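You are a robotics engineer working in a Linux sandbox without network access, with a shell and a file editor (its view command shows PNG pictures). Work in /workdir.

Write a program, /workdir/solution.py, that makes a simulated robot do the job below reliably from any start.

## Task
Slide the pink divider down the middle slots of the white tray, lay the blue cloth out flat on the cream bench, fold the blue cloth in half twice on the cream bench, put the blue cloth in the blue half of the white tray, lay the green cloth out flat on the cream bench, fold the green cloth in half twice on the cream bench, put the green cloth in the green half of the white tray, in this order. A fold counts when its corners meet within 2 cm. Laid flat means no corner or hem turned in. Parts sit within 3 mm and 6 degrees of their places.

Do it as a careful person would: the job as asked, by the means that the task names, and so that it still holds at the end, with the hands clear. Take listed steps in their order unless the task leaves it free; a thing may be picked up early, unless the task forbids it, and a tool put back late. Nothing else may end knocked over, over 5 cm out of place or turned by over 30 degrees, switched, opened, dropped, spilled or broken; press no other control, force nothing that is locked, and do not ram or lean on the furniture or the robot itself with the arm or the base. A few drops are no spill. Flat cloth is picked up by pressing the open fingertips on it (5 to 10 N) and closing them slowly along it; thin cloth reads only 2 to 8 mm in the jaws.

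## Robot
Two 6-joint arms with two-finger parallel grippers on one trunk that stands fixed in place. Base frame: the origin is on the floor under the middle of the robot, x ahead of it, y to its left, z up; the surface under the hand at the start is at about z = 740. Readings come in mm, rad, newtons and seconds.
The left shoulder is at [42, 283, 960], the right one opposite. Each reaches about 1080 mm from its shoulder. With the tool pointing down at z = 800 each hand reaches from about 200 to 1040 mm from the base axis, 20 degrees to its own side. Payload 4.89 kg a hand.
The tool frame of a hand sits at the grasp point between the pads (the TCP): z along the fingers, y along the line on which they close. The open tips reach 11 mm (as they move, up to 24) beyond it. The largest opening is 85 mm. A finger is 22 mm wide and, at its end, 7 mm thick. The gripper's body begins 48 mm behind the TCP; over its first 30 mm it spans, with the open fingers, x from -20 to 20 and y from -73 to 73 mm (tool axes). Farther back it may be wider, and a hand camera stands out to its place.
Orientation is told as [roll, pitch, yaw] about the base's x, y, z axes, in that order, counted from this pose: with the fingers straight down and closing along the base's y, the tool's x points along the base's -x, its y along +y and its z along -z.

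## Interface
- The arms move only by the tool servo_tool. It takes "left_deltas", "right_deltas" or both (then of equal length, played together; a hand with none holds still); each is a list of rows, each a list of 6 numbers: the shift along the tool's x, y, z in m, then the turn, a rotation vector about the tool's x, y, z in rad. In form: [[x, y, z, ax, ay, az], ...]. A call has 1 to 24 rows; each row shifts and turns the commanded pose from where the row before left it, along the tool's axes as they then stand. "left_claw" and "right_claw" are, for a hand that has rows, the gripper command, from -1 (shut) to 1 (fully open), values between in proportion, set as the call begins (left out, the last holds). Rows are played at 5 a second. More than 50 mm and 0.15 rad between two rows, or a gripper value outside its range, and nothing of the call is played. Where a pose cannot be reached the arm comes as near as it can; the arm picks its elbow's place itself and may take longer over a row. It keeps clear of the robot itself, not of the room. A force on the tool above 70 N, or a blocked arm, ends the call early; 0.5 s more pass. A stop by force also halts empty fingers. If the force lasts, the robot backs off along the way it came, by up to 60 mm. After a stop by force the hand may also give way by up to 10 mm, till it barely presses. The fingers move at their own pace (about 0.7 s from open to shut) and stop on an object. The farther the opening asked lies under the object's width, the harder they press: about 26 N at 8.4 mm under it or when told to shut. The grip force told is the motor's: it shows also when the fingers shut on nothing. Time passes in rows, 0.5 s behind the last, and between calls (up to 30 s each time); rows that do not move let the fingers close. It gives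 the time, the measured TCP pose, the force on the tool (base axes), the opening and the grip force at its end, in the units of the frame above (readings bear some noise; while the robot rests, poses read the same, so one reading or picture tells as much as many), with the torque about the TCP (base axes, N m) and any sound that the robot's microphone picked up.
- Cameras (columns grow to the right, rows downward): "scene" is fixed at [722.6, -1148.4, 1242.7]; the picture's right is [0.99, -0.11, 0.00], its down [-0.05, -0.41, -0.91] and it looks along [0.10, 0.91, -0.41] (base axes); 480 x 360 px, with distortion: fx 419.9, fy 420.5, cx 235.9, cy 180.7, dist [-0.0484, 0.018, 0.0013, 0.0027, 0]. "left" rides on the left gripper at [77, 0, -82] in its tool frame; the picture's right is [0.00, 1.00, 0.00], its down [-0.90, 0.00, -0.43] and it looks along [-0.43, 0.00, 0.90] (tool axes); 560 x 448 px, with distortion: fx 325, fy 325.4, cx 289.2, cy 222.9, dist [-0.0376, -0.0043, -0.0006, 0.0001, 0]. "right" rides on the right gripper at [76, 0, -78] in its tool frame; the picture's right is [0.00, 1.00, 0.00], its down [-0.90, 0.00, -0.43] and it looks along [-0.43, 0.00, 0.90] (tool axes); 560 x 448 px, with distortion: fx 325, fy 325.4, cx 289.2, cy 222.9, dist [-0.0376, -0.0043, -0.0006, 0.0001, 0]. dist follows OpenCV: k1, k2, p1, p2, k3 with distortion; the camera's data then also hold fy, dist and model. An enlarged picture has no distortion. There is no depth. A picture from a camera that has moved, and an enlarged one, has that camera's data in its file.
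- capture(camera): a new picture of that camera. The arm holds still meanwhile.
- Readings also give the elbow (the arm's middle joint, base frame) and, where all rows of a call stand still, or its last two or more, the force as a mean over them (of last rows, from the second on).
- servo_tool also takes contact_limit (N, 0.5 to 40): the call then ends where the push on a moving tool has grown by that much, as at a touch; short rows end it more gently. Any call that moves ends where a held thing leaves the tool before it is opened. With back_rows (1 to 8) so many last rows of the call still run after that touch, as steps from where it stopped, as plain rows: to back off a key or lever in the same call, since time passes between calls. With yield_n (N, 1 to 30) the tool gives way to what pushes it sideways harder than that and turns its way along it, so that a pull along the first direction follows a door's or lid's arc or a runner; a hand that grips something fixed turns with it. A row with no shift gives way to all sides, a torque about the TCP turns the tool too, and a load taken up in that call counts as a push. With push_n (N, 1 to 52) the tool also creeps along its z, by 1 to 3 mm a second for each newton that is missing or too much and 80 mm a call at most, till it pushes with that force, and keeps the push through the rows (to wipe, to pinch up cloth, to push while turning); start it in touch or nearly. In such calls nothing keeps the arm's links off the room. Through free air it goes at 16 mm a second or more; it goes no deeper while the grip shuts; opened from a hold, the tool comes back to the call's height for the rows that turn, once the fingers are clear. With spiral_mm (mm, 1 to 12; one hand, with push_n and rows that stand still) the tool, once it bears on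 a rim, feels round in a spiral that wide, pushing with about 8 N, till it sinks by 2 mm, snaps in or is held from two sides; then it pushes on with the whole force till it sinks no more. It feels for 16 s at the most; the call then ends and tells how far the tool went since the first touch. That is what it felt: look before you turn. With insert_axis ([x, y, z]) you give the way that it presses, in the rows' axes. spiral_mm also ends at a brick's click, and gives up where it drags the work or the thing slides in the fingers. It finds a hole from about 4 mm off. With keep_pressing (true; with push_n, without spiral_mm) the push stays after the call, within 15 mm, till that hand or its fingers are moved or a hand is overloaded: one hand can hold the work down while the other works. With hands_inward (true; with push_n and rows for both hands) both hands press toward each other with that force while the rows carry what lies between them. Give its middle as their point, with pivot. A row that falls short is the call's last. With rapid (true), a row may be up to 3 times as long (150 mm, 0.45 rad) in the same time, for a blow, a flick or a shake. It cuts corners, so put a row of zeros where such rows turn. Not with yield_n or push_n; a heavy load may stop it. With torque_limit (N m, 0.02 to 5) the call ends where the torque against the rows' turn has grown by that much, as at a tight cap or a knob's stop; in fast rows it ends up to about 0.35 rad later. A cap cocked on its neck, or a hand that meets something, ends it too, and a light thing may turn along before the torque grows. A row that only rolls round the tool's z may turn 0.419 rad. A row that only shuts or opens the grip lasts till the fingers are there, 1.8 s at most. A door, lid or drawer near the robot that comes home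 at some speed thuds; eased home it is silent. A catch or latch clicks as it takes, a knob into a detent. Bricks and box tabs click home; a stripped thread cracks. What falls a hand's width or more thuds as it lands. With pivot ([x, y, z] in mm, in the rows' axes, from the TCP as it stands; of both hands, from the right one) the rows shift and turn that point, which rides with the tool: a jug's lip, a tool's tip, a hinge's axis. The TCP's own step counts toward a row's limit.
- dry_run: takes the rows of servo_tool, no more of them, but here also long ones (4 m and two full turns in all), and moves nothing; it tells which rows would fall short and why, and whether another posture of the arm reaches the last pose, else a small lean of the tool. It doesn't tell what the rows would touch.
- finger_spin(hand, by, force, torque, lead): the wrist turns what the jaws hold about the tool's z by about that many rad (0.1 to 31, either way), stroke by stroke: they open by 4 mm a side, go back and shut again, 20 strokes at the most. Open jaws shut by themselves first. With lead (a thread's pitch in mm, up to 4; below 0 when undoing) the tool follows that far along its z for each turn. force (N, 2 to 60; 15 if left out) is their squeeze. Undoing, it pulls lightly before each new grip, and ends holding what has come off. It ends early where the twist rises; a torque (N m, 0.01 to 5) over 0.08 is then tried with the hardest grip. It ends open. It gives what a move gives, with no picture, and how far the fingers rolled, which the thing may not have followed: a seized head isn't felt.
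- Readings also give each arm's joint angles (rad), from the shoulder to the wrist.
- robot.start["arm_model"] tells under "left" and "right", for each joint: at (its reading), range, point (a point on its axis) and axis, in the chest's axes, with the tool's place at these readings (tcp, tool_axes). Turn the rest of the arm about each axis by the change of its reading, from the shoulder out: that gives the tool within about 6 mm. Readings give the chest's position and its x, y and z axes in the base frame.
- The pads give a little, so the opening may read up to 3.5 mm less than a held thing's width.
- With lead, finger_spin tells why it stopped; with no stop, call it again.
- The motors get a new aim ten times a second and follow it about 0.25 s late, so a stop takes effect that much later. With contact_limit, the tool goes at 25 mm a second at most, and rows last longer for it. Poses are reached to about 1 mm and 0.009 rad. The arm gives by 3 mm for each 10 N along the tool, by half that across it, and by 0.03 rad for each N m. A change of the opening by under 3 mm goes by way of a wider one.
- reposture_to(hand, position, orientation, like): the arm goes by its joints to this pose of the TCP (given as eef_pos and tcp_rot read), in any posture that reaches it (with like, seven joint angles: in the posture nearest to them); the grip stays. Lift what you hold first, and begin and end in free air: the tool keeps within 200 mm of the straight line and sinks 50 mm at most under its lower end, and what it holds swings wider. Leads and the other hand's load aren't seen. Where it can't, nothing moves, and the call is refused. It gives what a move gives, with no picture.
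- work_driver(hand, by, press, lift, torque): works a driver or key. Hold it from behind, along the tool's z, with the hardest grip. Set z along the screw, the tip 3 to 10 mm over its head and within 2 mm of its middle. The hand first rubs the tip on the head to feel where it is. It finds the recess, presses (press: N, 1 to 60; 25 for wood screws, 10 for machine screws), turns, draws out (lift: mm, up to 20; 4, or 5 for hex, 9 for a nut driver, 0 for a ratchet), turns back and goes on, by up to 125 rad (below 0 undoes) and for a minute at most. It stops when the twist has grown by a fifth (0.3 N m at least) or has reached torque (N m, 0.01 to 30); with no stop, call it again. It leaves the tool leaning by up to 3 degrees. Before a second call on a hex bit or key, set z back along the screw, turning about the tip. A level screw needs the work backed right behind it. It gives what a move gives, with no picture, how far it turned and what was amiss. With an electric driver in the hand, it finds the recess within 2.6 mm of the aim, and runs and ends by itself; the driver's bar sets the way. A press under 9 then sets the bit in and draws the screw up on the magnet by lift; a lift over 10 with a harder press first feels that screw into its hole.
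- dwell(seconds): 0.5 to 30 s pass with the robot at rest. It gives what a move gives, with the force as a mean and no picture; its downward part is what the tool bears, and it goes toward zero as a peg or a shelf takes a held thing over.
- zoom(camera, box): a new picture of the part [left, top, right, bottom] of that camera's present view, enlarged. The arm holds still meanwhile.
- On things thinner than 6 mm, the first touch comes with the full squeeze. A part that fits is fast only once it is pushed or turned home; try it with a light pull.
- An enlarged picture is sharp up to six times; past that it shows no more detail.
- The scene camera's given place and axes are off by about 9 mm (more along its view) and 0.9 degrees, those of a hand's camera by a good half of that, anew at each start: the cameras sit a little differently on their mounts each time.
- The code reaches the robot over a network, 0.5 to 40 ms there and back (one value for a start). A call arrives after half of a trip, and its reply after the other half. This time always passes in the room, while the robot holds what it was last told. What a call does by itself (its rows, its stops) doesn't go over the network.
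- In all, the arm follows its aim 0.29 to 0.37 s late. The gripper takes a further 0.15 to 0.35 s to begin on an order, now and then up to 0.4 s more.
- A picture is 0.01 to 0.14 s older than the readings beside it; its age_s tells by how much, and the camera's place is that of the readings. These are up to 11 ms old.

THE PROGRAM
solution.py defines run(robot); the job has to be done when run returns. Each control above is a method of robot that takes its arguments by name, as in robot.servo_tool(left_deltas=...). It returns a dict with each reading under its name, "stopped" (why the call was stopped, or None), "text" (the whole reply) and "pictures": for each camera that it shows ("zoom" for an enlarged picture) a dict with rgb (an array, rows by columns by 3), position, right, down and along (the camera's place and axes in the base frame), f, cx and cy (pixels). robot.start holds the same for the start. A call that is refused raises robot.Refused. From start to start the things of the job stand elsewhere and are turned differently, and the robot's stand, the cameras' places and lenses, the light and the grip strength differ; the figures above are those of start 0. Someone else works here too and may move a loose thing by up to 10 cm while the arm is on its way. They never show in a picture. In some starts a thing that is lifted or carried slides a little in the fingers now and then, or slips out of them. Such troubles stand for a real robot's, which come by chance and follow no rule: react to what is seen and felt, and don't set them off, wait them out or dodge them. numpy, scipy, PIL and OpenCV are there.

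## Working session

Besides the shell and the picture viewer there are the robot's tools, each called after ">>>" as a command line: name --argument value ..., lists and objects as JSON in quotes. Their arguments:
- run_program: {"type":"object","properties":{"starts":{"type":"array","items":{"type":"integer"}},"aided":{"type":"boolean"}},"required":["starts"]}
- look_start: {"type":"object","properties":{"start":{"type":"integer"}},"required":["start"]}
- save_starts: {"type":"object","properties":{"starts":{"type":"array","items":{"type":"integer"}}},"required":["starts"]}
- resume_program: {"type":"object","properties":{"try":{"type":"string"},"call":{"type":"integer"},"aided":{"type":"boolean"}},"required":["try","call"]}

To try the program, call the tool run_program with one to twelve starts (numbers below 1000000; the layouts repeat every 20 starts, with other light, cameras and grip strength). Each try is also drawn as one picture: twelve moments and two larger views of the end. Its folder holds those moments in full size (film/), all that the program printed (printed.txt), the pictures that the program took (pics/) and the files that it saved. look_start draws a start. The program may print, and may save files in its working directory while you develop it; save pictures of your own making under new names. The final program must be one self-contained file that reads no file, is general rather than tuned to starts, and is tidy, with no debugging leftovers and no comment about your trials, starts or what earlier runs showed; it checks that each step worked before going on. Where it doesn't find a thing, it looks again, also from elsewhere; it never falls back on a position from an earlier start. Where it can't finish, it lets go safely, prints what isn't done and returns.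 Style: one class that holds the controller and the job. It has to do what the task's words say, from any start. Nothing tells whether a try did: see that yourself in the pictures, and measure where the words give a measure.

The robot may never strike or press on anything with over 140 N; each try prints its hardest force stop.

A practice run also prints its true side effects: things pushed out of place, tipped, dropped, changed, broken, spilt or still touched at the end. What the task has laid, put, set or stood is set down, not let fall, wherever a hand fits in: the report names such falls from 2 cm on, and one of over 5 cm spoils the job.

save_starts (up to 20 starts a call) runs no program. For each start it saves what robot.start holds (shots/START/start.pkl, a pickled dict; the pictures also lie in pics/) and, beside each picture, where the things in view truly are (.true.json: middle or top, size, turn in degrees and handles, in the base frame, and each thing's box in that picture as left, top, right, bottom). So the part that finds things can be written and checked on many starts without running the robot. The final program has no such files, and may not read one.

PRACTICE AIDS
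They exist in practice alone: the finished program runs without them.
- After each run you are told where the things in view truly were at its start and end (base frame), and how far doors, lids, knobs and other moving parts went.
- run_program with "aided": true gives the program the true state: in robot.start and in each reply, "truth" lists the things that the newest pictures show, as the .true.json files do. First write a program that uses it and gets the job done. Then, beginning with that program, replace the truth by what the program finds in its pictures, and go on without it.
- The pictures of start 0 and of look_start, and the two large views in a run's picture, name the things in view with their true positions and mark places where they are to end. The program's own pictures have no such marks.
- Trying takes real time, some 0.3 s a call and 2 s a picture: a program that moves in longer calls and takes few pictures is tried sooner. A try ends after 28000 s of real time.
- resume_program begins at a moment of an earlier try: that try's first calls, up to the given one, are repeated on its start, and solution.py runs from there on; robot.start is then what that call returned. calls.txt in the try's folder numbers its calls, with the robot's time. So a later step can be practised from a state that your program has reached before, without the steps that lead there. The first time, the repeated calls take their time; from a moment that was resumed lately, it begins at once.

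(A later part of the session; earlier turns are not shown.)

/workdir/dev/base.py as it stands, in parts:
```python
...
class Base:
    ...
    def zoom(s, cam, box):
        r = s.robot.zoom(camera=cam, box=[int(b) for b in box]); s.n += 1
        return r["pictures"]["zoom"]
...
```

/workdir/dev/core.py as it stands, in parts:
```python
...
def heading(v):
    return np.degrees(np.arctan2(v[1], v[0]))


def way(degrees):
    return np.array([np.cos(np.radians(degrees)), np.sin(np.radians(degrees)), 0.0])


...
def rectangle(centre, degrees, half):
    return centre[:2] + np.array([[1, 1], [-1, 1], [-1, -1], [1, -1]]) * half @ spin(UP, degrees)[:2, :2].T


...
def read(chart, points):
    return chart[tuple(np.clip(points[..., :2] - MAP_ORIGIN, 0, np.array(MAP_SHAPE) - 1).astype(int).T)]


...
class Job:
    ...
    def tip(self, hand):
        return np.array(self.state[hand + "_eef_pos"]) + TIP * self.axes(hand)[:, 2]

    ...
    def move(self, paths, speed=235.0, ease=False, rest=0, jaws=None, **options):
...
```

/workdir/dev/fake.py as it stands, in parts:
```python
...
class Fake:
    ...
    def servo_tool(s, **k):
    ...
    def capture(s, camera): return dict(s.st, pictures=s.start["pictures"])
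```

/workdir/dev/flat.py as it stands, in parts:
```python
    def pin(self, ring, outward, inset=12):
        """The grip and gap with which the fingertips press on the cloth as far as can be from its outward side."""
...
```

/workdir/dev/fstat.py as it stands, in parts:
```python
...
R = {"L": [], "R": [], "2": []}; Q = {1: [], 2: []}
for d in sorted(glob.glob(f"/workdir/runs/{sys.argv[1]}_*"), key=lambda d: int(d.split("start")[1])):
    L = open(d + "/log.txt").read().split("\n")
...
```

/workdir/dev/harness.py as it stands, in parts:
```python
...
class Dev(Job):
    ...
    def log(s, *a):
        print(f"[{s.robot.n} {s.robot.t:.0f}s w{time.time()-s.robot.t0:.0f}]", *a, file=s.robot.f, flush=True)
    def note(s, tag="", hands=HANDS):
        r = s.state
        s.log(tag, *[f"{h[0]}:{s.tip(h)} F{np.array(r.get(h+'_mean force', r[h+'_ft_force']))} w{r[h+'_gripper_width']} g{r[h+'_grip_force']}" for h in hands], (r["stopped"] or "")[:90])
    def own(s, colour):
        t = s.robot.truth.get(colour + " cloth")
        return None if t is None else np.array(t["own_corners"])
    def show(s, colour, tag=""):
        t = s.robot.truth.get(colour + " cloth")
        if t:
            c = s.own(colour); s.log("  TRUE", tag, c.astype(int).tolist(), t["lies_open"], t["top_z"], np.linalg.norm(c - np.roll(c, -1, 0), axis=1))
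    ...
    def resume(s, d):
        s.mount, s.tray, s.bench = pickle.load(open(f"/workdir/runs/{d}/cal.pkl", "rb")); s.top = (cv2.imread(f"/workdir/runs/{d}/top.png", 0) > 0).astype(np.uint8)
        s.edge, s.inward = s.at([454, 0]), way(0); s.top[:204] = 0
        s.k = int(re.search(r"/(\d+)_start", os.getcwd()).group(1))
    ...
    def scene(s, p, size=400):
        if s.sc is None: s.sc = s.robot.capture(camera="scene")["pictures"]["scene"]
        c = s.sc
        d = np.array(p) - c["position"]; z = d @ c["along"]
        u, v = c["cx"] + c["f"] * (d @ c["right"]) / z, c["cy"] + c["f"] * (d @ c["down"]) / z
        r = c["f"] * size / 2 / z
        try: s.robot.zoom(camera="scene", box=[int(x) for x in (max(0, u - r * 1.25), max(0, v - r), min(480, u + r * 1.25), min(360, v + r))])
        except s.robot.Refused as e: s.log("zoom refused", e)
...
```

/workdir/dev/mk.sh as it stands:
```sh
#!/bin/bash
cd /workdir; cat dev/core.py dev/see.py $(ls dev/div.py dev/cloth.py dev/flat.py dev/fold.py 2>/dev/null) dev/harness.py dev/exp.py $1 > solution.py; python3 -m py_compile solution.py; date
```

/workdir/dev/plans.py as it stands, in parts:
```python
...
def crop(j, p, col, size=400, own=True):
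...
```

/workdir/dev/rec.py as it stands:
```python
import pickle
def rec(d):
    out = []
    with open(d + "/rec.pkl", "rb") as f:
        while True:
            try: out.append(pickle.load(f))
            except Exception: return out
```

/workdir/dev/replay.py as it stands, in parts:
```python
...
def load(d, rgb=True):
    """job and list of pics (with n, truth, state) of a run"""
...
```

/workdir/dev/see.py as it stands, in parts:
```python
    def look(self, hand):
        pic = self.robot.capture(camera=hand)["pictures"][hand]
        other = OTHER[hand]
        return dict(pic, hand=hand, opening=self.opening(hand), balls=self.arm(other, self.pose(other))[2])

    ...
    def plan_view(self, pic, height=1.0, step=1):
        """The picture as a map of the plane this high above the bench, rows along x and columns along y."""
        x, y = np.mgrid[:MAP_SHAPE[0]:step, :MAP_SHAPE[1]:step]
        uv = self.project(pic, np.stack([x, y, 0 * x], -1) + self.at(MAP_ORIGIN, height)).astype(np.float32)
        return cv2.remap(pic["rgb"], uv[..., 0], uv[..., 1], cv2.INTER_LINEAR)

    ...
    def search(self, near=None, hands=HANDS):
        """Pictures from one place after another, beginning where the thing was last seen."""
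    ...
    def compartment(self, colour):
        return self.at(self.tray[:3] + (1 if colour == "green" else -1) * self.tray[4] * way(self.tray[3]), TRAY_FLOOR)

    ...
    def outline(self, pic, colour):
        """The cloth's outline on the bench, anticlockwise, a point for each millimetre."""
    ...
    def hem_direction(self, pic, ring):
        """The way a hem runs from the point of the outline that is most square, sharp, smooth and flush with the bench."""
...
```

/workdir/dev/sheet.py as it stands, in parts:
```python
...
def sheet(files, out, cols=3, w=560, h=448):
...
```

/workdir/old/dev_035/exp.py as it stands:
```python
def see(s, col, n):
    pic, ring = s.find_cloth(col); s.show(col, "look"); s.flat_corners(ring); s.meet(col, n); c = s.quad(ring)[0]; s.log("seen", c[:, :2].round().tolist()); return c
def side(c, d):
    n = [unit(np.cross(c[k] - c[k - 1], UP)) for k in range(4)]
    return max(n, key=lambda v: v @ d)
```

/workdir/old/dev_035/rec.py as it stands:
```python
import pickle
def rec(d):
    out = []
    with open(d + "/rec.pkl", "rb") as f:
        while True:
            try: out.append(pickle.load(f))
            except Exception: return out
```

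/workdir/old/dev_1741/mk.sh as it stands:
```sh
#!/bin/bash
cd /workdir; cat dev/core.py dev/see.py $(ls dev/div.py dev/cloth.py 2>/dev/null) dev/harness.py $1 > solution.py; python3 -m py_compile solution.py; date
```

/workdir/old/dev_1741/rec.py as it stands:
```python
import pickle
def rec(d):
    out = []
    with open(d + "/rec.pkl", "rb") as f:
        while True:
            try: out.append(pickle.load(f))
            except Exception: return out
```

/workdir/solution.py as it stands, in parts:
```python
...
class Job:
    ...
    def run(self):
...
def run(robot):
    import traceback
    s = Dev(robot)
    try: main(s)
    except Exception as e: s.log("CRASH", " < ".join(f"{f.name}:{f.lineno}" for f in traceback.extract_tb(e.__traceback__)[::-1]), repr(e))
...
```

```bash
cd /workdir && ls runs/036_start119/film; ls runs/036_start119/pics | sed -n '70,110p' | tr '\n' ' '; cat dev/sheet.py dev/replay.py
```

```text
00_0s.png
01_30s.png
02_57s.png
03_77s.png
04_105s.png
05_137s.png
06_176s.png
07_220s.png
08_271s.png
09_325s.png
10_410s.png
11_491s.png
124_left.png 126_left.json 126_left.png 140_right.json 140_right.png 142_right.json 142_right.png 144_right.json 144_right.png 152_right.json 152_right.png 155_left.json 155_left.png 168_left.json 168_left.png 171_right.json 171_right.png 173_right.json 173_right.png 183_left.json 183_left.png 185_right.json 185_right.png 188_right.json 188_right.png 198_zoom.json 198_zoom.png 199_right.json 199_right.png 204_right.json 204_right.png 206_right.json 206_right.png 207_zoom.json 207_zoom.png 210_left.json 210_left.png 212_left.json 212_left.png 214_left.json 214_left.png import sys, cv2, numpy as np, os
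def sheet(files, out, cols=3, w=560, h=448):
    ims = []
    for f in files:
        im = cv2.imread(f) if isinstance(f, str) else f
        k = min(w / im.shape[1], h / im.shape[0]); im = cv2.resize(im, None, fx=k, fy=k, interpolation=cv2.INTER_AREA if k < 1 else cv2.INTER_CUBIC)
        c = np.zeros((h, w, 3), np.uint8); c[:im.shape[0], :im.shape[1]] = im[:h, :w]
        if isinstance(f, str): cv2.putText(c, os.path.basename(f)[:-4], (3, 14), 0, 0.5, (0, 0, 255), 1, cv2.LINE_AA)
        ims.append(c)
    while len(ims) % cols: ims.append(ims[0] * 0)
    cv2.imwrite(out, np.vstack([np.hstack(ims[i:i + cols]) for i in range(0, len(ims), cols)]))
if __name__ == "__main__":
    cols, w = int(sys.argv[1]), int(sys.argv[2])
    sheet(sys.argv[3:], "/workdir/view/s.png", cols, w, int(w * 0.8))
import sys, glob, json, pickle, cv2, numpy as np
sys.path.insert(0, '/workdir/dev'); sys.path.insert(0, '/workdir')
from rec import rec
import solution as S
class R0:
    Refused = Exception
    def __init__(s, st): s.start = st
def load(d, rgb=True):
    """job and list of pics (with n, truth, state) of a run"""
    R = rec(d); j = S.Job(R0(R[0][3])); out = []; truth = {}
    caps = [r for r in R if r[1] == "capture" and r[2]["camera"] != "scene"]
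    files = sorted((f for f in glob.glob(d + "/pics/*.png") if f.endswith(("left.png", "right.png"))), key=lambda f: int(f.split("/")[-1].split("_")[0]))
    pos = [json.load(open(f[:-4] + ".json"))["position"] for f in files]; k = 0
    for n, name, kw, r, pics in R:
        for t in r.get("truth") or []: truth[t["name"]] = t
        if "left_eef_pos" in r: j.state = r
        if name == "capture" and kw["camera"] != "scene":
            h = kw["camera"]; o = S.OTHER[h]
            m = [i for i in range(k, len(files)) if np.abs(np.array(pos[i]) - pics[h]["position"]).max() < 0.06]
            if not m: continue
            k = m[0] + 1; f = files[m[0]]
            out.append(dict(pics[h], rgb=cv2.imread(f)[:, :, ::-1].copy() if rgb else None, hand=h, opening=j.opening(h), balls=j.arm(o, j.pose(o))[2], n=n, truth=dict(truth), state=j.state, file=f))
    try: j.mount, j.tray, j.bench = pickle.load(open(d + "/cal.pkl", "rb"))
    except Exception: pass
    return j, out
```

```bash
cd /workdir && python3 - <<'E'
import sys; sys.path.insert(0,'dev')
from replay import *
from sheet import sheet
from plans import crop
j,pics=load("runs/036_start119"); P={p["n"]:p for p in pics}
a=cv2.imread("runs/036_start119/film/09_325s.png"); print(a.shape)
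h,w=a.shape[:2]; a=a[int(.42*h):int(.8*h), int(.15*w):int(.5*w)]
j.top=(cv2.imread("runs/036_start119/top.png",0)>0).astype(np.uint8); j.inward=S.way(0)
ring=j.outline(P[179],"green"); o=j.hem_direction(P[179],ring); pt,gap=j.pin(ring,o); print(pt,gap,S.heading(o))
v=j.plan_view(P[179])[:,:,::-1].copy()
for s in (1,-1):
    c=pt+s*(gap/2+3)*np.cross(S.UP,o); r=S.rectangle(c,S.heading(o),np.array([11,3.5])); cv2.polylines(v,[np.round(r-S.MAP_ORIGIN)[:,::-1].astype(np.int32)],True,(0,0,255))
b=v[430:690,860:1140]
sheet([a,b,cv2.imread(P[181]["file"])],"view/s.png",3,560,448)
E
grep -h "drape" runs/036_*/log.txt | wc -l; for d in runs/036_*; do sed -n '/\*green/,$p' $d/log.txt | grep -m1 drape; done
```

```text
(400, 640, 3)
[779.  153.  739.6] 30 56.93192858872371
123
[176 300s w491] drape 57 spot [643.  50.] back 310
[183 322s w587] drape 57 spot [641.  80.] back 310
[179 306s w550] drape 57 spot [643.   0.] back 310
[184 325s w602] drape 57 spot [645.   0.] back 310
[293 510s w872] drape 58 spot [643.   0.] back 310
[193 323s w614] drape 58 spot [630.   0.] back 310
[167 270s w453] drape 57 spot [632.   0.] back 310
[468 889s w2211] drape 57 spot [633.   0.] back 310
[209 328s w550] drape 58 spot [643.   0.] back 310
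[204 341s w686] drape 58 spot [643.  23.] back 310
[203 351s w690] drape 57 spot [ 622. -101.] back 305
[198 340s w662] drape 57 spot [643.   0.] back 310
```

View /workdir/view/s.png

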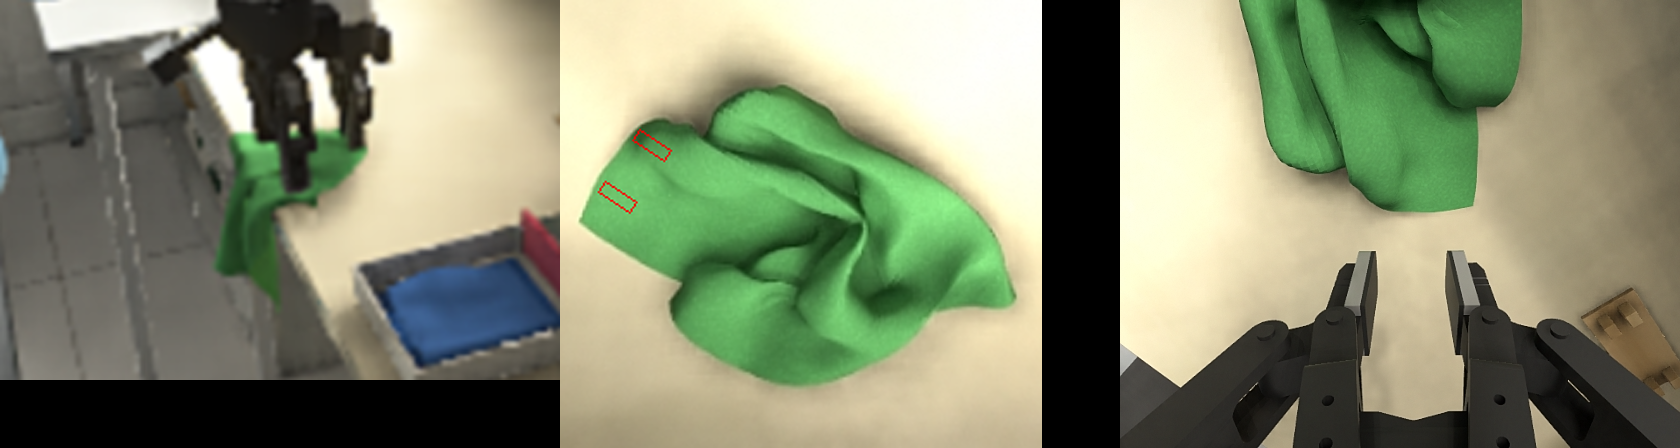

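```bash
cd /workdir && python3 - <<'E'
import sys; sys.path.insert(0,'dev')
from rec import rec
R=rec("runs/036_start119")
for n,name,kw,r,p in R:
    if n in (186,): print(r["text"][:700])
E
grep -B3 -m1 TROUBLE runs/036_start2/log.txt | cut -c1-220;  grep -B3 -m1 TROUBLE runs/036_start4/log.txt | cut -c1-220; grep -n -B8 -A6 "w13.3" runs/036_start123/log.txt | cut -c1-220
python3 - <<'E'
import sys; sys.path.insert(0,'/workdir/dev')
from replay import *
from sheet import sheet
from plans import crop
ims=[]
for d,n,c in (("2",113,"blue"),("4",275,"green")):
    j,pics=load("/workdir/runs/036_start"+d); P={p["n"]:p for p in pics}
    ims.append(crop(j,P[n],c,340))
import re
j,pics=load("/workdir/runs/036_start123"); P={p["n"]:p for p in pics}
n=[int(re.match(r"\[(\d+)",l).group(1)) for l in open("/workdir/runs/036_start123/log.txt") if "w13.3" in l][0]
ks=[k for k in P if k<n][-4:]
ims+= [crop(j,P[ks[0]],"blue",220),crop(j,P[ks[-3]],"blue",220), cv2.imread(P[ks[-1]]["file"])]
z=sorted(glob.glob("/workdir/runs/036_start123/pics/*zoom.png"),key=lambda f:int(f.split("/")[-1].split("_")[0])); print(ks,[f.split("/")[-1] for f in z])
ims+=z[:7]
sheet(ims,"/workdir/view/s.png",4,420,340)
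E
```

```text
time_s: 325.3
left_eef_pos: [583.8, 20.4, 764.8]
left_tcp_rot: [-0.002, 0.007, -0.007]
left_ft_force: [-1.2, 0.3, 7.4]
left_wrist_torque: [0.06, 0.07, 0.01]
left_gripper_width: 30.0
left_grip_force: 0.4
left_joint angles: [0.445, 0.693, 0.0, 1.672, 2.358, 1.566, 0.438]
left_elbow: [301.8, 296.8, 1288.9]
right_eef_pos: [399.8, -428.8, 994.3]
right_tcp_rot: [0.004, 0.004, 0.002]
right_ft_force: [-0.5, -0.8, -0.1]
right_wrist_torque: [-0.03, -0.01, 0.0]
right_gripper_width: 85.3
right_grip_force: 0.2
right_joint angles: [-0.433, -0.387, 0.0, 2.26, 1.868, 1.569, -0.433]
right_elbow: [-84.4, -346.5, 1354.3]
left joints allow a turn about the tool's z of: [3.491, -2.618]
chest position: [-0.2, 0.1
[113 200s w344]   TRUE look [[712, -139, 741], [714, 130, 741], [719, 132, 742], [713, -136, 741]] 0.52 750.0 [269.    5.5 268.1   3.2]
[113 200s w344] quad [276.5 270.3 134.1 136.6] [306.1 304. ] 3.4 0
[113 200s w344] *m1 [3 5]
[113 200s w344] TROUBLE the blue cloth does not lie neatly sides:971 < fold:1031 < put_away:1093
[275 458s w916]   TRUE look [[708, -138, 741], [712, 135, 741], [718, 133, 744], [707, -136, 742]] 0.51 752.0 [273.    7.  269.2   2.4]
[275 458s w916] quad [278.8 271.3 134.8 135.2] [307.6 305.1] 3.3 0
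[275 458s w916] *m1 [2 7]
[275 458s w916] TROUBLE the green cloth does not lie neatly sides:971 < fold:1031 < put_away:1093
84-[256 449s w672] quad [137.1 135.6 134.8 136.6] [191.2 193.6] 2.1 0
85-[256 449s w672] *m2 9
86-[258 451s w675] unmoved 361 1.0
87-[263 462s w716] slid l:[488.8   0.1 731.1] F[2.1 1.1 7.3] w80.9 g2.5 
88-[267 470s w729]   TRUE look [[428, -69, 716], [429, -65, 714], [441, -68, 708], [429, -62, 717]] 0.23 757.0 [ 4.6 13.7 16.2  7.1]
89-[267 470s w729] quad [136.1 137.2 116.8 116.5] [178.4 180.9] 7.5 0
90-[267 470s w729] *out [6. 4.] 0
91-[271 476s w739] unmoved 247 1.0
92:[277 484s w767] pinched r:[461.1 -17.  751.7] F[ 0.1 -1.1 -0.6] w13.3 g29.3 
93-[279 492s w811] *m2 190
94-[281 492s w815] refit False (5, np.float64(0.027884864897167582)) [ 678.2 -384.7  743.4    0.3]
95-[288 505s w862]   TRUE look [[512, -324, 745], [514, -323, 745], [492, -350, 745], [520, -323, 746]] 0.27 770.0 [ 2.2 34.8 38.9  8.1]
96-[288 505s w862] *m2 39
97-[288 505s w862] *seen 1.0 0 0.016
98-[289 505s w863] *green 22 V1
[258, 267, 269, 271] ['105_zoom.png', '121_zoom.png', '141_zoom.png', '321_zoom.png', '330_zoom.png', '446_zoom.png', '603_zoom.png', '612_zoom.png']
```

View /workdir/view/s.png

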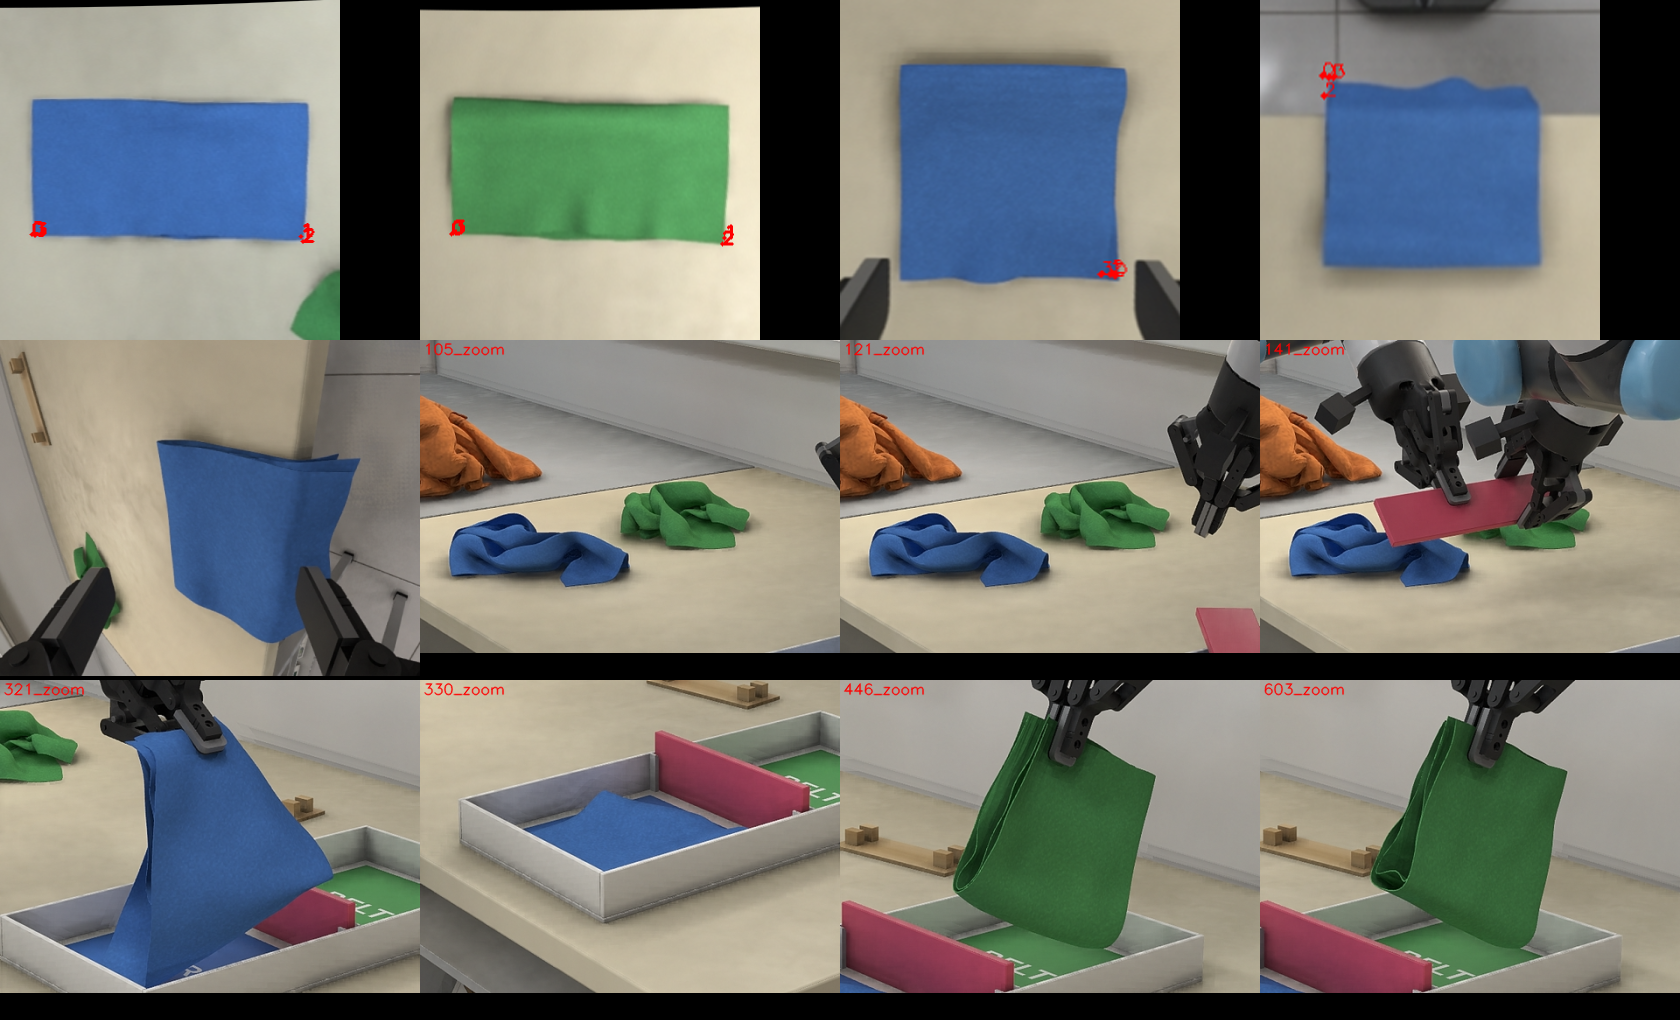

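```bash
cd /workdir && cat > dev/trays.py <<'E'
import sys, re; sys.path.insert(0,'/workdir/dev')
from replay import *
from sheet import sheet
ims=[]
for d in sorted(glob.glob(f"/workdir/runs/{sys.argv[1]}"), key=lambda d: int(d.split("start")[1])):
    j,pics=load(d); P={p["n"]:p for p in pics}; v=""
    for l in open(d+"/log.txt"):
        m=re.search(r"\*(blue|green)(.*)",l)
        if m: col,v=m.group(1),m.group(2).split()[-1:]
        m=re.match(r"\[(\d+) .*\*seen (\S+) \S+ (\S+)",l)
        if m and float(m.group(2))>0.95:
            p=P[int(m.group(1))]; view=j.plan_view(p,6)[:,:,::-1].copy(); t=p["truth"].get(col+" cloth"); D=""
            if t:
                c=np.array(t["own_corners"]); D=int(np.linalg.norm(c[:,None]-c,axis=2).max())
                for q in c: cv2.circle(view,tuple(np.round(q[:2]-S.MAP_ORIGIN)[::-1].astype(int).tolist()),1,(0,0,255),-1)
            im=cv2.resize(cv2.getRectSubPix(view,(200,200),tuple((j.compartment(col)[:2]-S.MAP_ORIGIN)[::-1].tolist())),(400,400),interpolation=cv2.INTER_CUBIC)
            cv2.putText(im,f"s{d.split('start')[1]} {' '.join(v)} {D} {m.group(3)}",(3,392),0,0.9,(0,255,255),2); ims.append((v,len(ims),im))
w=int(sys.argv[3]); sheet([i[2] for i in sorted(ims,key=lambda i:i[:2])],"/workdir/view/s.png",int(sys.argv[2]),w,w)
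E
python3 dev/trays.py '036_*' 7 270
```

```text
(no output)
```

View /workdir/view/s.png

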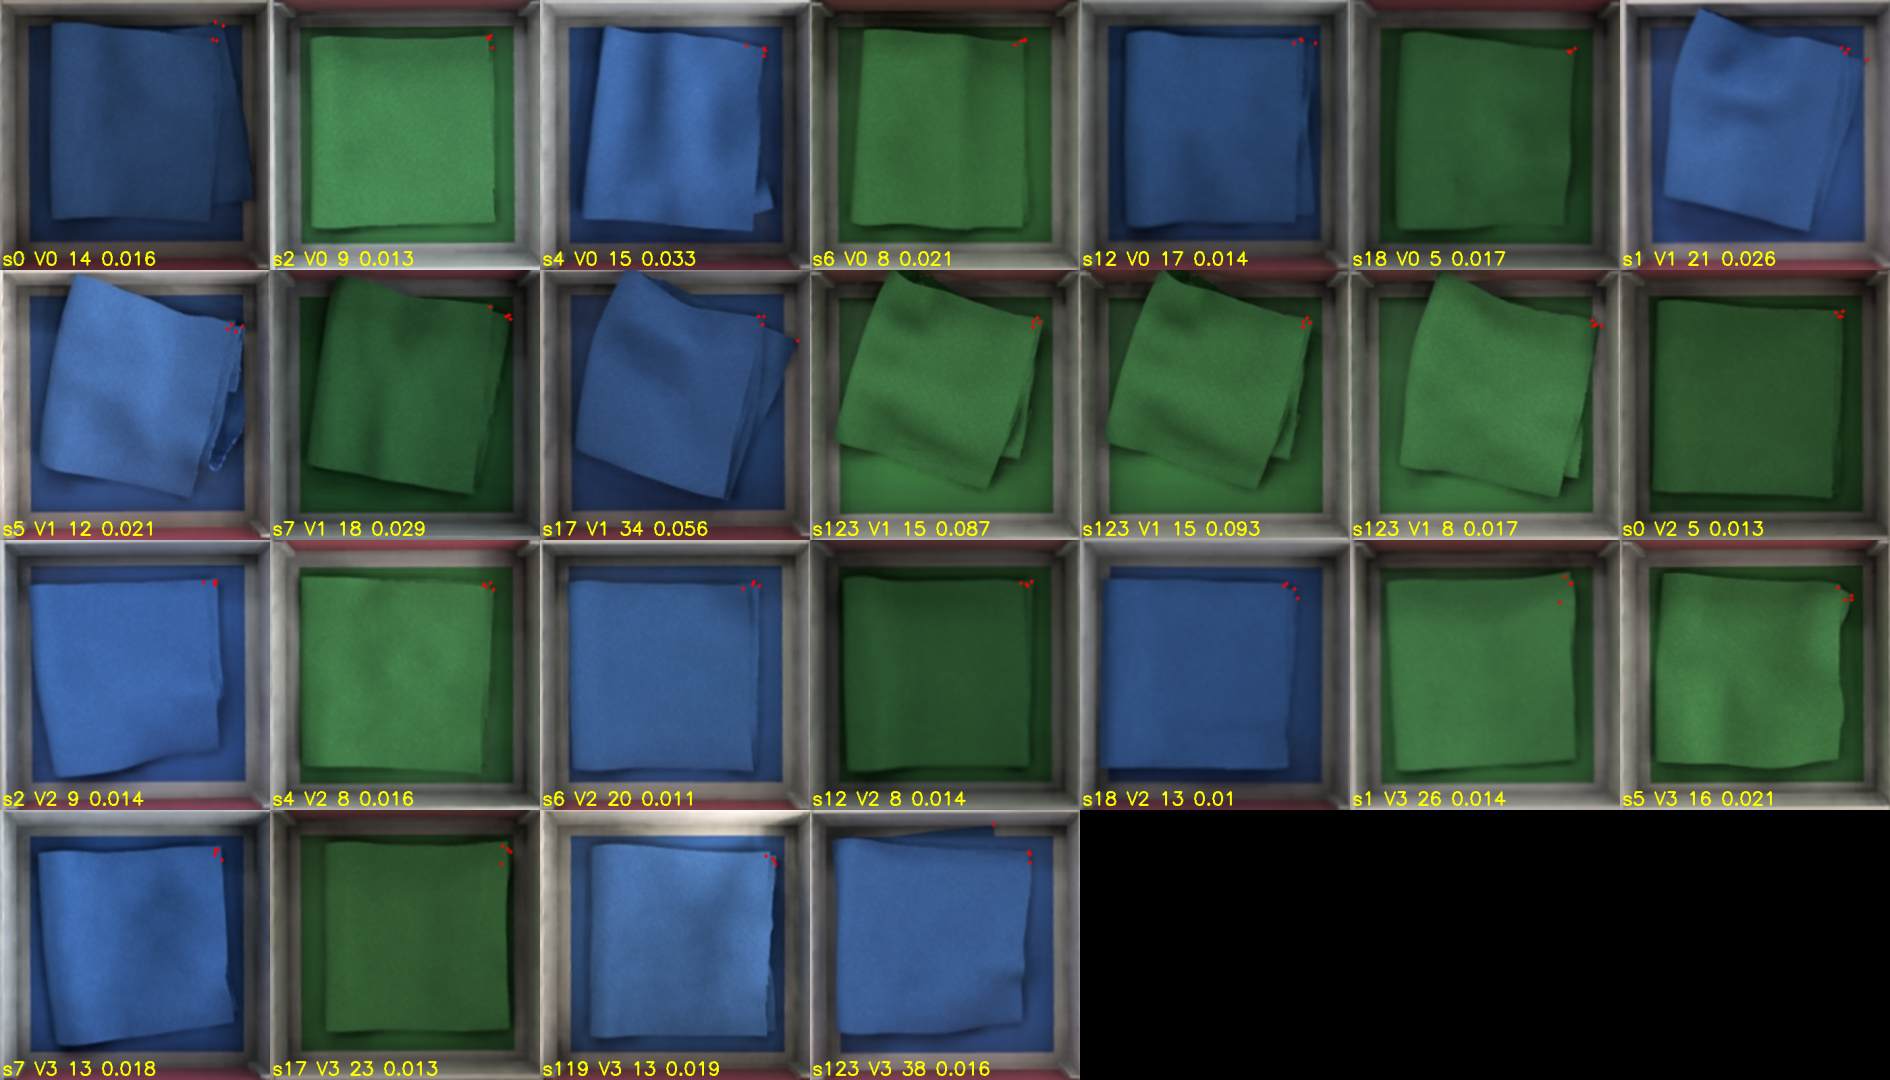

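```bash
cd /workdir && cat > dev/f7.py <<'E'
def main(s):
    s.resume("036_start119")
    s.look("left"); s.scene(s.tip("left"), 260)
    s.state = s.robot.dwell(seconds=0.5); s.note("dwell", ["left"])
    for k in range(3):
        s.move({"left": (s.tip("left") + [40, 0, 0], None)}, speed=100, push_n=7.0); s.note("step", ["left"])
        s.look("left"); s.scene(s.tip("left"), 260)
    print(open("log.txt").read())
E
dev/mk.sh dev/f7.py; grep -h -B2 "\*m1 \[.*1[2-9]" runs/036_*/log.txt | grep TRUE | cut -c1-170;  grep -h -B2 "\*m2 \(1[4-9]\|2.\)$" runs/036_*/log.txt | grep -A1 TRUE | grep -B1 quad | grep TRUE | cut -c1-170
```

```text
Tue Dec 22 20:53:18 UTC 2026
[123 221s w334]   TRUE look [[719, 133, 741], [711, -134, 757], [715, -140, 743], [711, 131, 741]] 0.5 757.0 [267.6  15.7 271.    8.2]
[222 394s w493]   TRUE look [[713, 129, 741], [704, -136, 758], [709, -139, 741], [701, 131, 741]] 0.51 758.0 [265.7  18.  270.1  12.2]
[241 407s w819]   TRUE look [[727, -129, 741], [716, -133, 741], [711, 139, 741], [718, 138, 742]] 0.51 756.0 [ 11.7 272.    7.1 267.2]
[105 172s w274]   TRUE look [[716, 133, 742], [718, 130, 743], [694, -143, 742], [706, -133, 742]] 0.51 756.0 [  3.7 274.1  15.6 266.2]
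[147 227s w352]   TRUE look [[713, 135, 742], [717, 130, 745], [700, -143, 741], [710, -129, 742]] 0.51 756.0 [  7.1 273.6  17.2 264. ]
[136 237s w398]   TRUE look [[710, 133, 741], [702, -133, 752], [712, -137, 741], [704, 134, 741]] 0.52 752.0 [266.3  15.4 271.1   6.1]
[130 211s w335]   TRUE look [[709, 65, 743], [709, 64, 742], [714, 58, 742], [703, 68, 742]] 0.27 765.0 [ 1.4  7.8 14.9  6.8]
[172 266s w416]   TRUE look [[717, 63, 743], [719, 63, 742], [719, 57, 741], [705, 67, 741]] 0.26 764.0 [ 2.2  6.1 17.2 12.8]
[166 291s w502]   TRUE look [[719, 66, 741], [713, 59, 758], [723, 64, 742], [717, 66, 741]] 0.26 758.0 [19.3 19.5  6.4  2. ]
```

>>> resume_program --try "036_start119" --call 186 --aided true

```text
start 119: the program ran to its end; ended at 330 s after 13 calls; force stops 0; side effects: green wiper is still touched; picture: runs/037_start119/film.png
truly, at the start (base frame, mm): pink divider middle [870.0, -97.0, 769.0], turned -83.0 degrees; blue cloth middle [591.0, 192.0, 758.0], its own corners [[541.0, 289.0, 742.0], [538.0, 195.0, 741.0], [585.0, 93.0, 741.0], [669.0, 233.0, 742.0]], 31% lying open; cream bench top [768.0, -76.0, 740.0], turned -90.0 degrees; blue half of the white tray top [582.0, -386.0, 743.0], turned -90.0 degrees; green cloth middle [808.0, 244.0, 755.0], its own corners [[793.0, 214.0, 745.0], [809.0, 119.0, 741.0], [855.0, 172.0, 741.0], [855.0, 356.0, 741.0]], 37% lying open; green half of the white tray top [774.0, -386.0, 743.0], turned -90.0 degrees; white cloth tray middle [678.0, -386.0, 758.0], turned -90.0 degrees; wooden stand middle [870.0, -97.0, 749.0], turned -83.0 degrees
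truly, at the end (base frame, mm): pink divider middle [677.0, -384.0, 769.0], turned -90.0 degrees; blue cloth middle [577.0, -379.0, 748.0], its own corners [[518.0, -312.0, 745.0], [515.0, -318.0, 755.0], [517.0, -313.0, 751.0], [521.0, -311.0, 745.0]], 25% lying open; cream bench top [768.0, -76.0, 740.0], turned -90.0 degrees; blue half of the white tray top [581.0, -384.0, 743.0], turned -90.0 degrees; green cloth middle [556.0, -6.0, 739.0], its own corners [[596.0, -66.0, 741.0], [723.0, 57.0, 742.0], [484.0, 162.0, 741.0], [442.0, -72.0, 669.0]], 80% lying open; green half of the white tray top [773.0, -385.0, 743.0], turned -90.0 degrees; wooden stand middle [870.0, -97.0, 749.0], turned -83.0 degrees; white cloth tray middle [677.0, -384.0, 758.0], turned -90.0 degrees
[4 326s w8] dwell l:[583.8  20.3 740.9] F[-2.  -0.1  7.6] w30.3 g0.5 
[5 328s w12] step l:[623.6  20.5 740.7] F[-1.3  0.4  7.7] w30.3 g0.5 
[8 329s w18] step l:[663.8  20.8 740.6] F[-1.   0.9  7.2] w30.3 g0.1 
[11 330s w25] step l:[704.   20.5 740.9] F[-1.2 -0.2  6.6] w30.3 g0.7
```

```bash
cd /workdir && python3 dev/sheet.py 4 460 $(ls runs/037_start119/pics/*{left,zoom}.png | sort | tail -8)
```

```text
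(no output)
```

View /workdir/view/s.png

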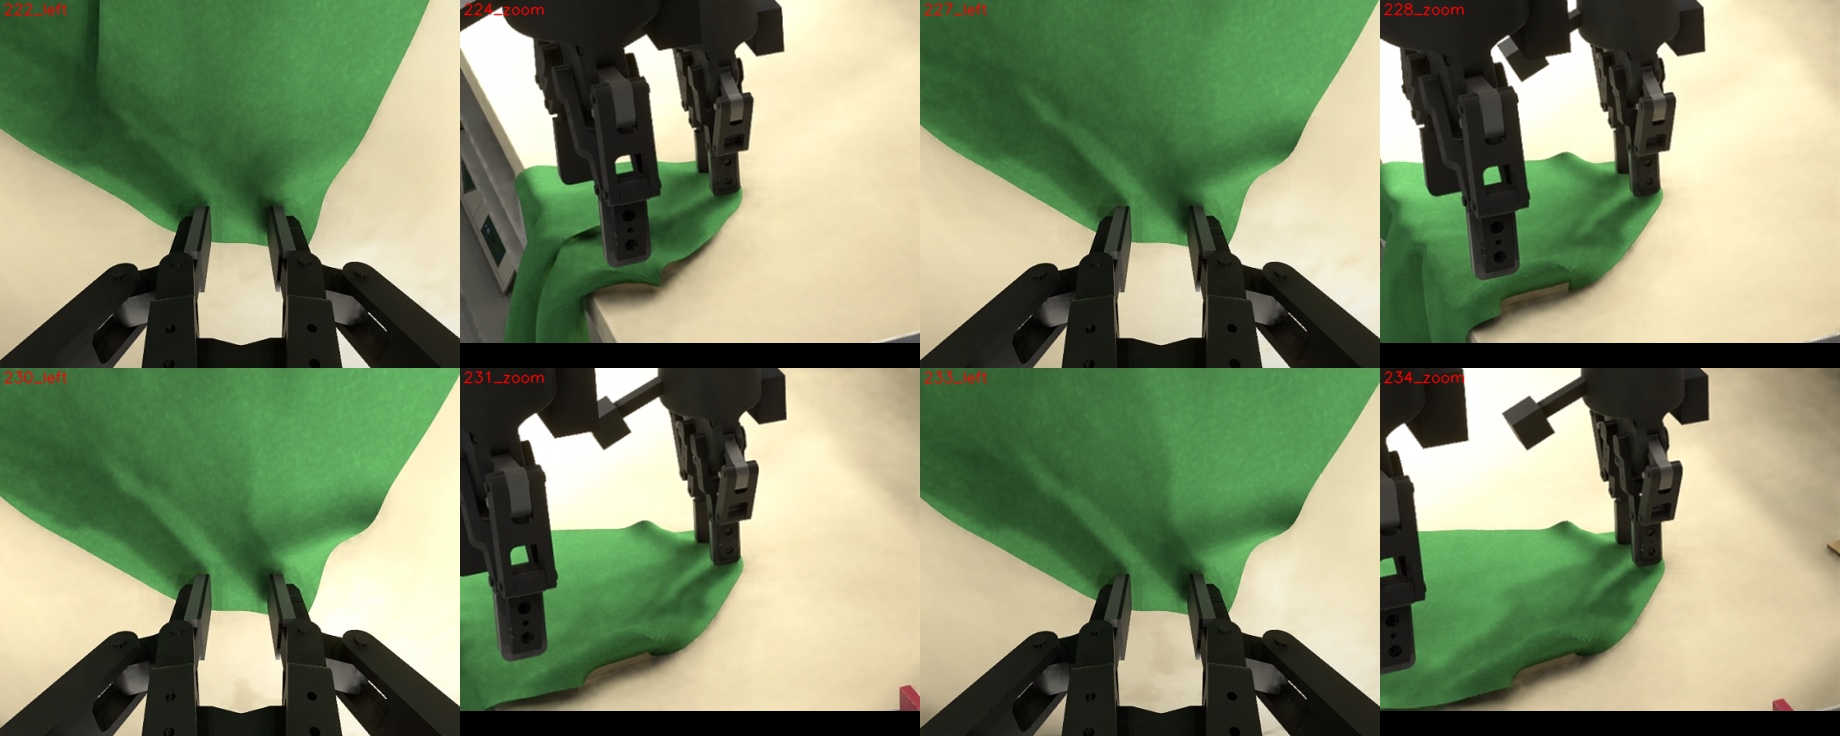

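```bash
cd /workdir && cat > dev/f7.py <<'E'
def main(s):
    import sys; sys.path.insert(0, "/workdir/dev")
    from rec import rec
    s.resume("036_start119")
    kw = dict(rec("/workdir/runs/036_start119")[186][2]); rows = kw["left_deltas"]
    v = s.k - 38
    if v == 0: s.log(np.array(rows[0]) * 1000)
    if v == 1: kw["left_deltas"] = rows[:4]
    if v == 2: s.robot.dwell(seconds=2.0)
    s.state = s.robot.servo_tool(**kw); s.note(f"v{v}", ["left"]); s.show("green")
    s.look("left"); s.scene(s.tip("left"), 260)
    print(open("log.txt").read())
E
dev/mk.sh dev/f7.py
```

```text
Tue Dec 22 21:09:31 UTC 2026
```

>>> resume_program --try "036_start119" --call 186

```text
start 119: the program ran to its end; ended at 328 s after 4 calls; force stops 0; side effects: green wiper is still touched; picture: runs/038_start119/film.png
truly, at the start (base frame, mm): pink divider middle [870.0, -97.0, 769.0], turned -83.0 degrees; blue cloth middle [591.0, 192.0, 758.0], its own corners [[541.0, 289.0, 742.0], [538.0, 195.0, 741.0], [585.0, 93.0, 741.0], [669.0, 233.0, 742.0]], 31% lying open; cream bench top [768.0, -76.0, 740.0], turned -90.0 degrees; blue half of the white tray top [582.0, -386.0, 743.0], turned -90.0 degrees; green cloth middle [808.0, 244.0, 755.0], its own corners [[793.0, 214.0, 745.0], [809.0, 119.0, 741.0], [855.0, 172.0, 741.0], [855.0, 356.0, 741.0]], 37% lying open; green half of the white tray top [774.0, -386.0, 743.0], turned -90.0 degrees; white cloth tray middle [678.0, -386.0, 758.0], turned -90.0 degrees; wooden stand middle [870.0, -97.0, 749.0], turned -83.0 degrees
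truly, at the end (base frame, mm): pink divider middle [677.0, -384.0, 769.0], turned -90.0 degrees; blue cloth middle [577.0, -379.0, 748.0], its own corners [[518.0, -312.0, 745.0], [515.0, -318.0, 755.0], [517.0, -313.0, 751.0], [521.0, -311.0, 745.0]], 25% lying open; cream bench top [768.0, -76.0, 740.0], turned -90.0 degrees; blue half of the white tray top [581.0, -384.0, 743.0], turned -90.0 degrees; green cloth middle [613.0, -7.0, 742.0], its own corners [[661.0, -73.0, 741.0], [782.0, 56.0, 742.0], [543.0, 161.0, 741.0], [436.0, -75.0, 737.0]], 87% lying open; green half of the white tray top [773.0, -385.0, 743.0], turned -90.0 degrees; wooden stand middle [870.0, -97.0, 749.0], turned -83.0 degrees; white cloth tray middle [677.0, -384.0, 758.0], turned -90.0 degrees
[0 325s w0] [-19.9   0.    0.    0.    0.    0. ]
[1 328s w10] v0 l:[763.9  19.6 740.7] F[-2.1 -0.1  7.2] w30.3 g0.4
```

>>> resume_program --try "036_start119" --call 186

```text
start 119: the program ran to its end; ended at 327 s after 4 calls; force stops 0; side effects: green wiper is still touched; picture: runs/039_start119/film.png
truly, at the start (base frame, mm): pink divider middle [870.0, -97.0, 769.0], turned -83.0 degrees; blue cloth middle [591.0, 192.0, 758.0], its own corners [[541.0, 289.0, 742.0], [538.0, 195.0, 741.0], [585.0, 93.0, 741.0], [669.0, 233.0, 742.0]], 31% lying open; cream bench top [768.0, -76.0, 740.0], turned -90.0 degrees; blue half of the white tray top [582.0, -386.0, 743.0], turned -90.0 degrees; green cloth middle [808.0, 244.0, 755.0], its own corners [[793.0, 214.0, 745.0], [809.0, 119.0, 741.0], [855.0, 172.0, 741.0], [855.0, 356.0, 741.0]], 37% lying open; green half of the white tray top [774.0, -386.0, 743.0], turned -90.0 degrees; white cloth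 tray middle [678.0, -386.0, 758.0], turned -90.0 degrees; wooden stand middle [870.0, -97.0, 749.0], turned -83.0 degrees
truly, at the end (base frame, mm): pink divider middle [677.0, -384.0, 769.0], turned -90.0 degrees; blue cloth middle [577.0, -379.0, 748.0], its own corners [[518.0, -312.0, 745.0], [515.0, -318.0, 755.0], [517.0, -313.0, 751.0], [521.0, -311.0, 745.0]], 25% lying open; cream bench top [768.0, -76.0, 740.0], turned -90.0 degrees; blue half of the white tray top [581.0, -384.0, 743.0], turned -90.0 degrees; green cloth middle [522.0, -7.0, 731.0], its own corners [[561.0, -73.0, 741.0], [682.0, 57.0, 742.0], [445.0, 154.0, 726.0], [454.0, -71.0, 628.0]], 67% lying open; green half of the white tray top [773.0, -385.0, 743.0], turned -90.0 degrees; wooden stand middle [870.0, -97.0, 749.0], turned -83.0 degrees; white cloth tray middle [677.0, -384.0, 758.0], turned -90.0 degrees
[1 327s w4] v1 l:[663.6  20.3 740.7] F[-2.   0.   7.1] w30.3 g0.4
```

>>> resume_program --try "036_start119" --call 186

```text
start 119: the program ran to its end; ended at 330 s after 5 calls; force stops 0; side effects: green wiper is still touched; picture: runs/040_start119/film.png
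truly, at the start (base frame, mm): pink divider middle [870.0, -97.0, 769.0], turned -83.0 degrees; blue cloth middle [591.0, 192.0, 758.0], its own corners [[541.0, 289.0, 742.0], [538.0, 195.0, 741.0], [585.0, 93.0, 741.0], [669.0, 233.0, 742.0]], 31% lying open; cream bench top [768.0, -76.0, 740.0], turned -90.0 degrees; blue half of the white tray top [582.0, -386.0, 743.0], turned -90.0 degrees; green cloth middle [808.0, 244.0, 755.0], its own corners [[793.0, 214.0, 745.0], [809.0, 119.0, 741.0], [855.0, 172.0, 741.0], [855.0, 356.0, 741.0]], 37% lying open; green half of the white tray top [774.0, -386.0, 743.0], turned -90.0 degrees; white cloth tray middle [678.0, -386.0, 758.0], turned -90.0 degrees; wooden stand middle [870.0, -97.0, 749.0], turned -83.0 degrees
truly, at the end (base frame, mm): pink divider middle [677.0, -384.0, 769.0], turned -90.0 degrees; blue cloth middle [577.0, -379.0, 748.0], its own corners [[518.0, -312.0, 745.0], [515.0, -318.0, 755.0], [517.0, -313.0, 751.0], [521.0, -311.0, 745.0]], 25% lying open; cream bench top [768.0, -76.0, 740.0], turned -90.0 degrees; blue half of the white tray top [581.0, -384.0, 743.0], turned -90.0 degrees; green cloth middle [612.0, -7.0, 742.0], its own corners [[656.0, -66.0, 741.0], [782.0, 56.0, 742.0], [541.0, 161.0, 741.0], [435.0, -78.0, 737.0]], 88% lying open; green half of the white tray top [773.0, -385.0, 743.0], turned -90.0 degrees; wooden stand middle [870.0, -97.0, 749.0], turned -83.0 degrees; white cloth tray middle [677.0, -384.0, 758.0], turned -90.0 degrees
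[2 330s w16] v2 l:[763.3  19.7 740.6] F[-1.2  0.4  6.9] w30.3 g0.8
```

```bash
cd /workdir && python3 - <<'E'
import sys; sys.path.insert(0,'dev')
from rec import rec
kw=rec("runs/036_start119")[186][2]
open("solution.py","w").write(f"""def run(robot):
    kw = {kw!r}
    r = robot.servo_tool(**kw)
    print(r["time_s"], r["left_eef_pos"], r["left_ft_force"], r["stopped"])
""")
E
sed -n '184,190p' runs/036_start119/calls.txt | cut -c1-120; tail -4 runs/038_start119/calls.txt | cut -c1-100
```

```text
184 314.2 s servo_tool
185 319.8 s servo_tool
186 325.3 s servo_tool
187 327.1 s servo_tool
188 328.3 s servo_tool
189 330.8 s servo_tool
190 330.8 s capture
187 327.8 s servo_tool
188 327.8 s capture
189 327.9 s capture
190 327.9 s zoom
```

>>> resume_program --try "036_start119" --call 186

```text
start 119: the program ran to its end; ended at 327 s after 1 calls; force stops 1, the hardest at 70 N; side effects: green wiper on the floor; picture: runs/041_start119/film.png
truly, at the start (base frame, mm): pink divider middle [870.0, -97.0, 769.0], turned -83.0 degrees; blue cloth middle [591.0, 192.0, 758.0], its own corners [[541.0, 289.0, 742.0], [538.0, 195.0, 741.0], [585.0, 93.0, 741.0], [669.0, 233.0, 742.0]], 31% lying open; cream bench top [768.0, -76.0, 740.0], turned -90.0 degrees; blue half of the white tray top [582.0, -386.0, 743.0], turned -90.0 degrees; green cloth middle [808.0, 244.0, 755.0], its own corners [[793.0, 214.0, 745.0], [809.0, 119.0, 741.0], [855.0, 172.0, 741.0], [855.0, 356.0, 741.0]], 37% lying open; green half of the white tray top [774.0, -386.0, 743.0], turned -90.0 degrees; white cloth tray middle [678.0, -386.0, 758.0], turned -90.0 degrees; wooden stand middle [870.0, -97.0, 749.0], turned -83.0 degrees
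truly, at the end (base frame, mm): pink divider middle [677.0, -384.0, 769.0], turned -90.0 degrees; blue cloth middle [577.0, -379.0, 748.0], its own corners [[518.0, -312.0, 745.0], [515.0, -318.0, 755.0], [517.0, -313.0, 751.0], [521.0, -311.0, 745.0]], 25% lying open; cream bench top [768.0, -76.0, 740.0], turned -90.0 degrees; blue half of the white tray top [581.0, -384.0, 743.0], turned -90.0 degrees; green cloth middle [457.0, -25.0, 662.0], its own corners [[497.0, -89.0, 741.0], [514.0, 117.0, 741.0], [451.0, 99.0, 530.0], [472.0, -163.0, 547.0]], 23% lying open; green half of the white tray top [773.0, -385.0, 743.0], turned -90.0 degrees; wooden stand middle [870.0, -97.0, 749.0], turned -83.0 degrees; white cloth tray middle [677.0, -384.0, 758.0], turned -90.0 degrees
327.1 [680.1, 20.3, 763.6] [-1.5, 0.3, 2.3] stopped in row 7 (left hand): the force on the tool passed its limit at 70 N (the readings are from after the stop); the commanded pose is now the measured one
```

```bash
cd /workdir && python3 - <<'E'
import sys; sys.path.insert(0,'dev')
from rec import rec
kw=rec("runs/036_start119")[186][2]
open("solution.py","w").write(f"""import os
V = int(os.getcwd().split("/")[-1][:3]) - 42
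def run(robot):
    kw = {kw!r}
    if V == 0: kw["left_deltas"] = kw["left_deltas"][:2]
    if V == 1: del kw["push_n"]
    if V == 2: kw["left_deltas"] = [[k * x for x in kw["left_deltas"][0]] for k in (0.25, 0.55, 0.85)] + kw["left_deltas"][2:]
    r = robot.servo_tool(**kw)
    print(V, r["time_s"], r["left_eef_pos"], r["left_ft_force"], r["left_gripper_width"], r["stopped"])
    robot.capture(camera="left")
""")
E
```

```text
(no output)
```

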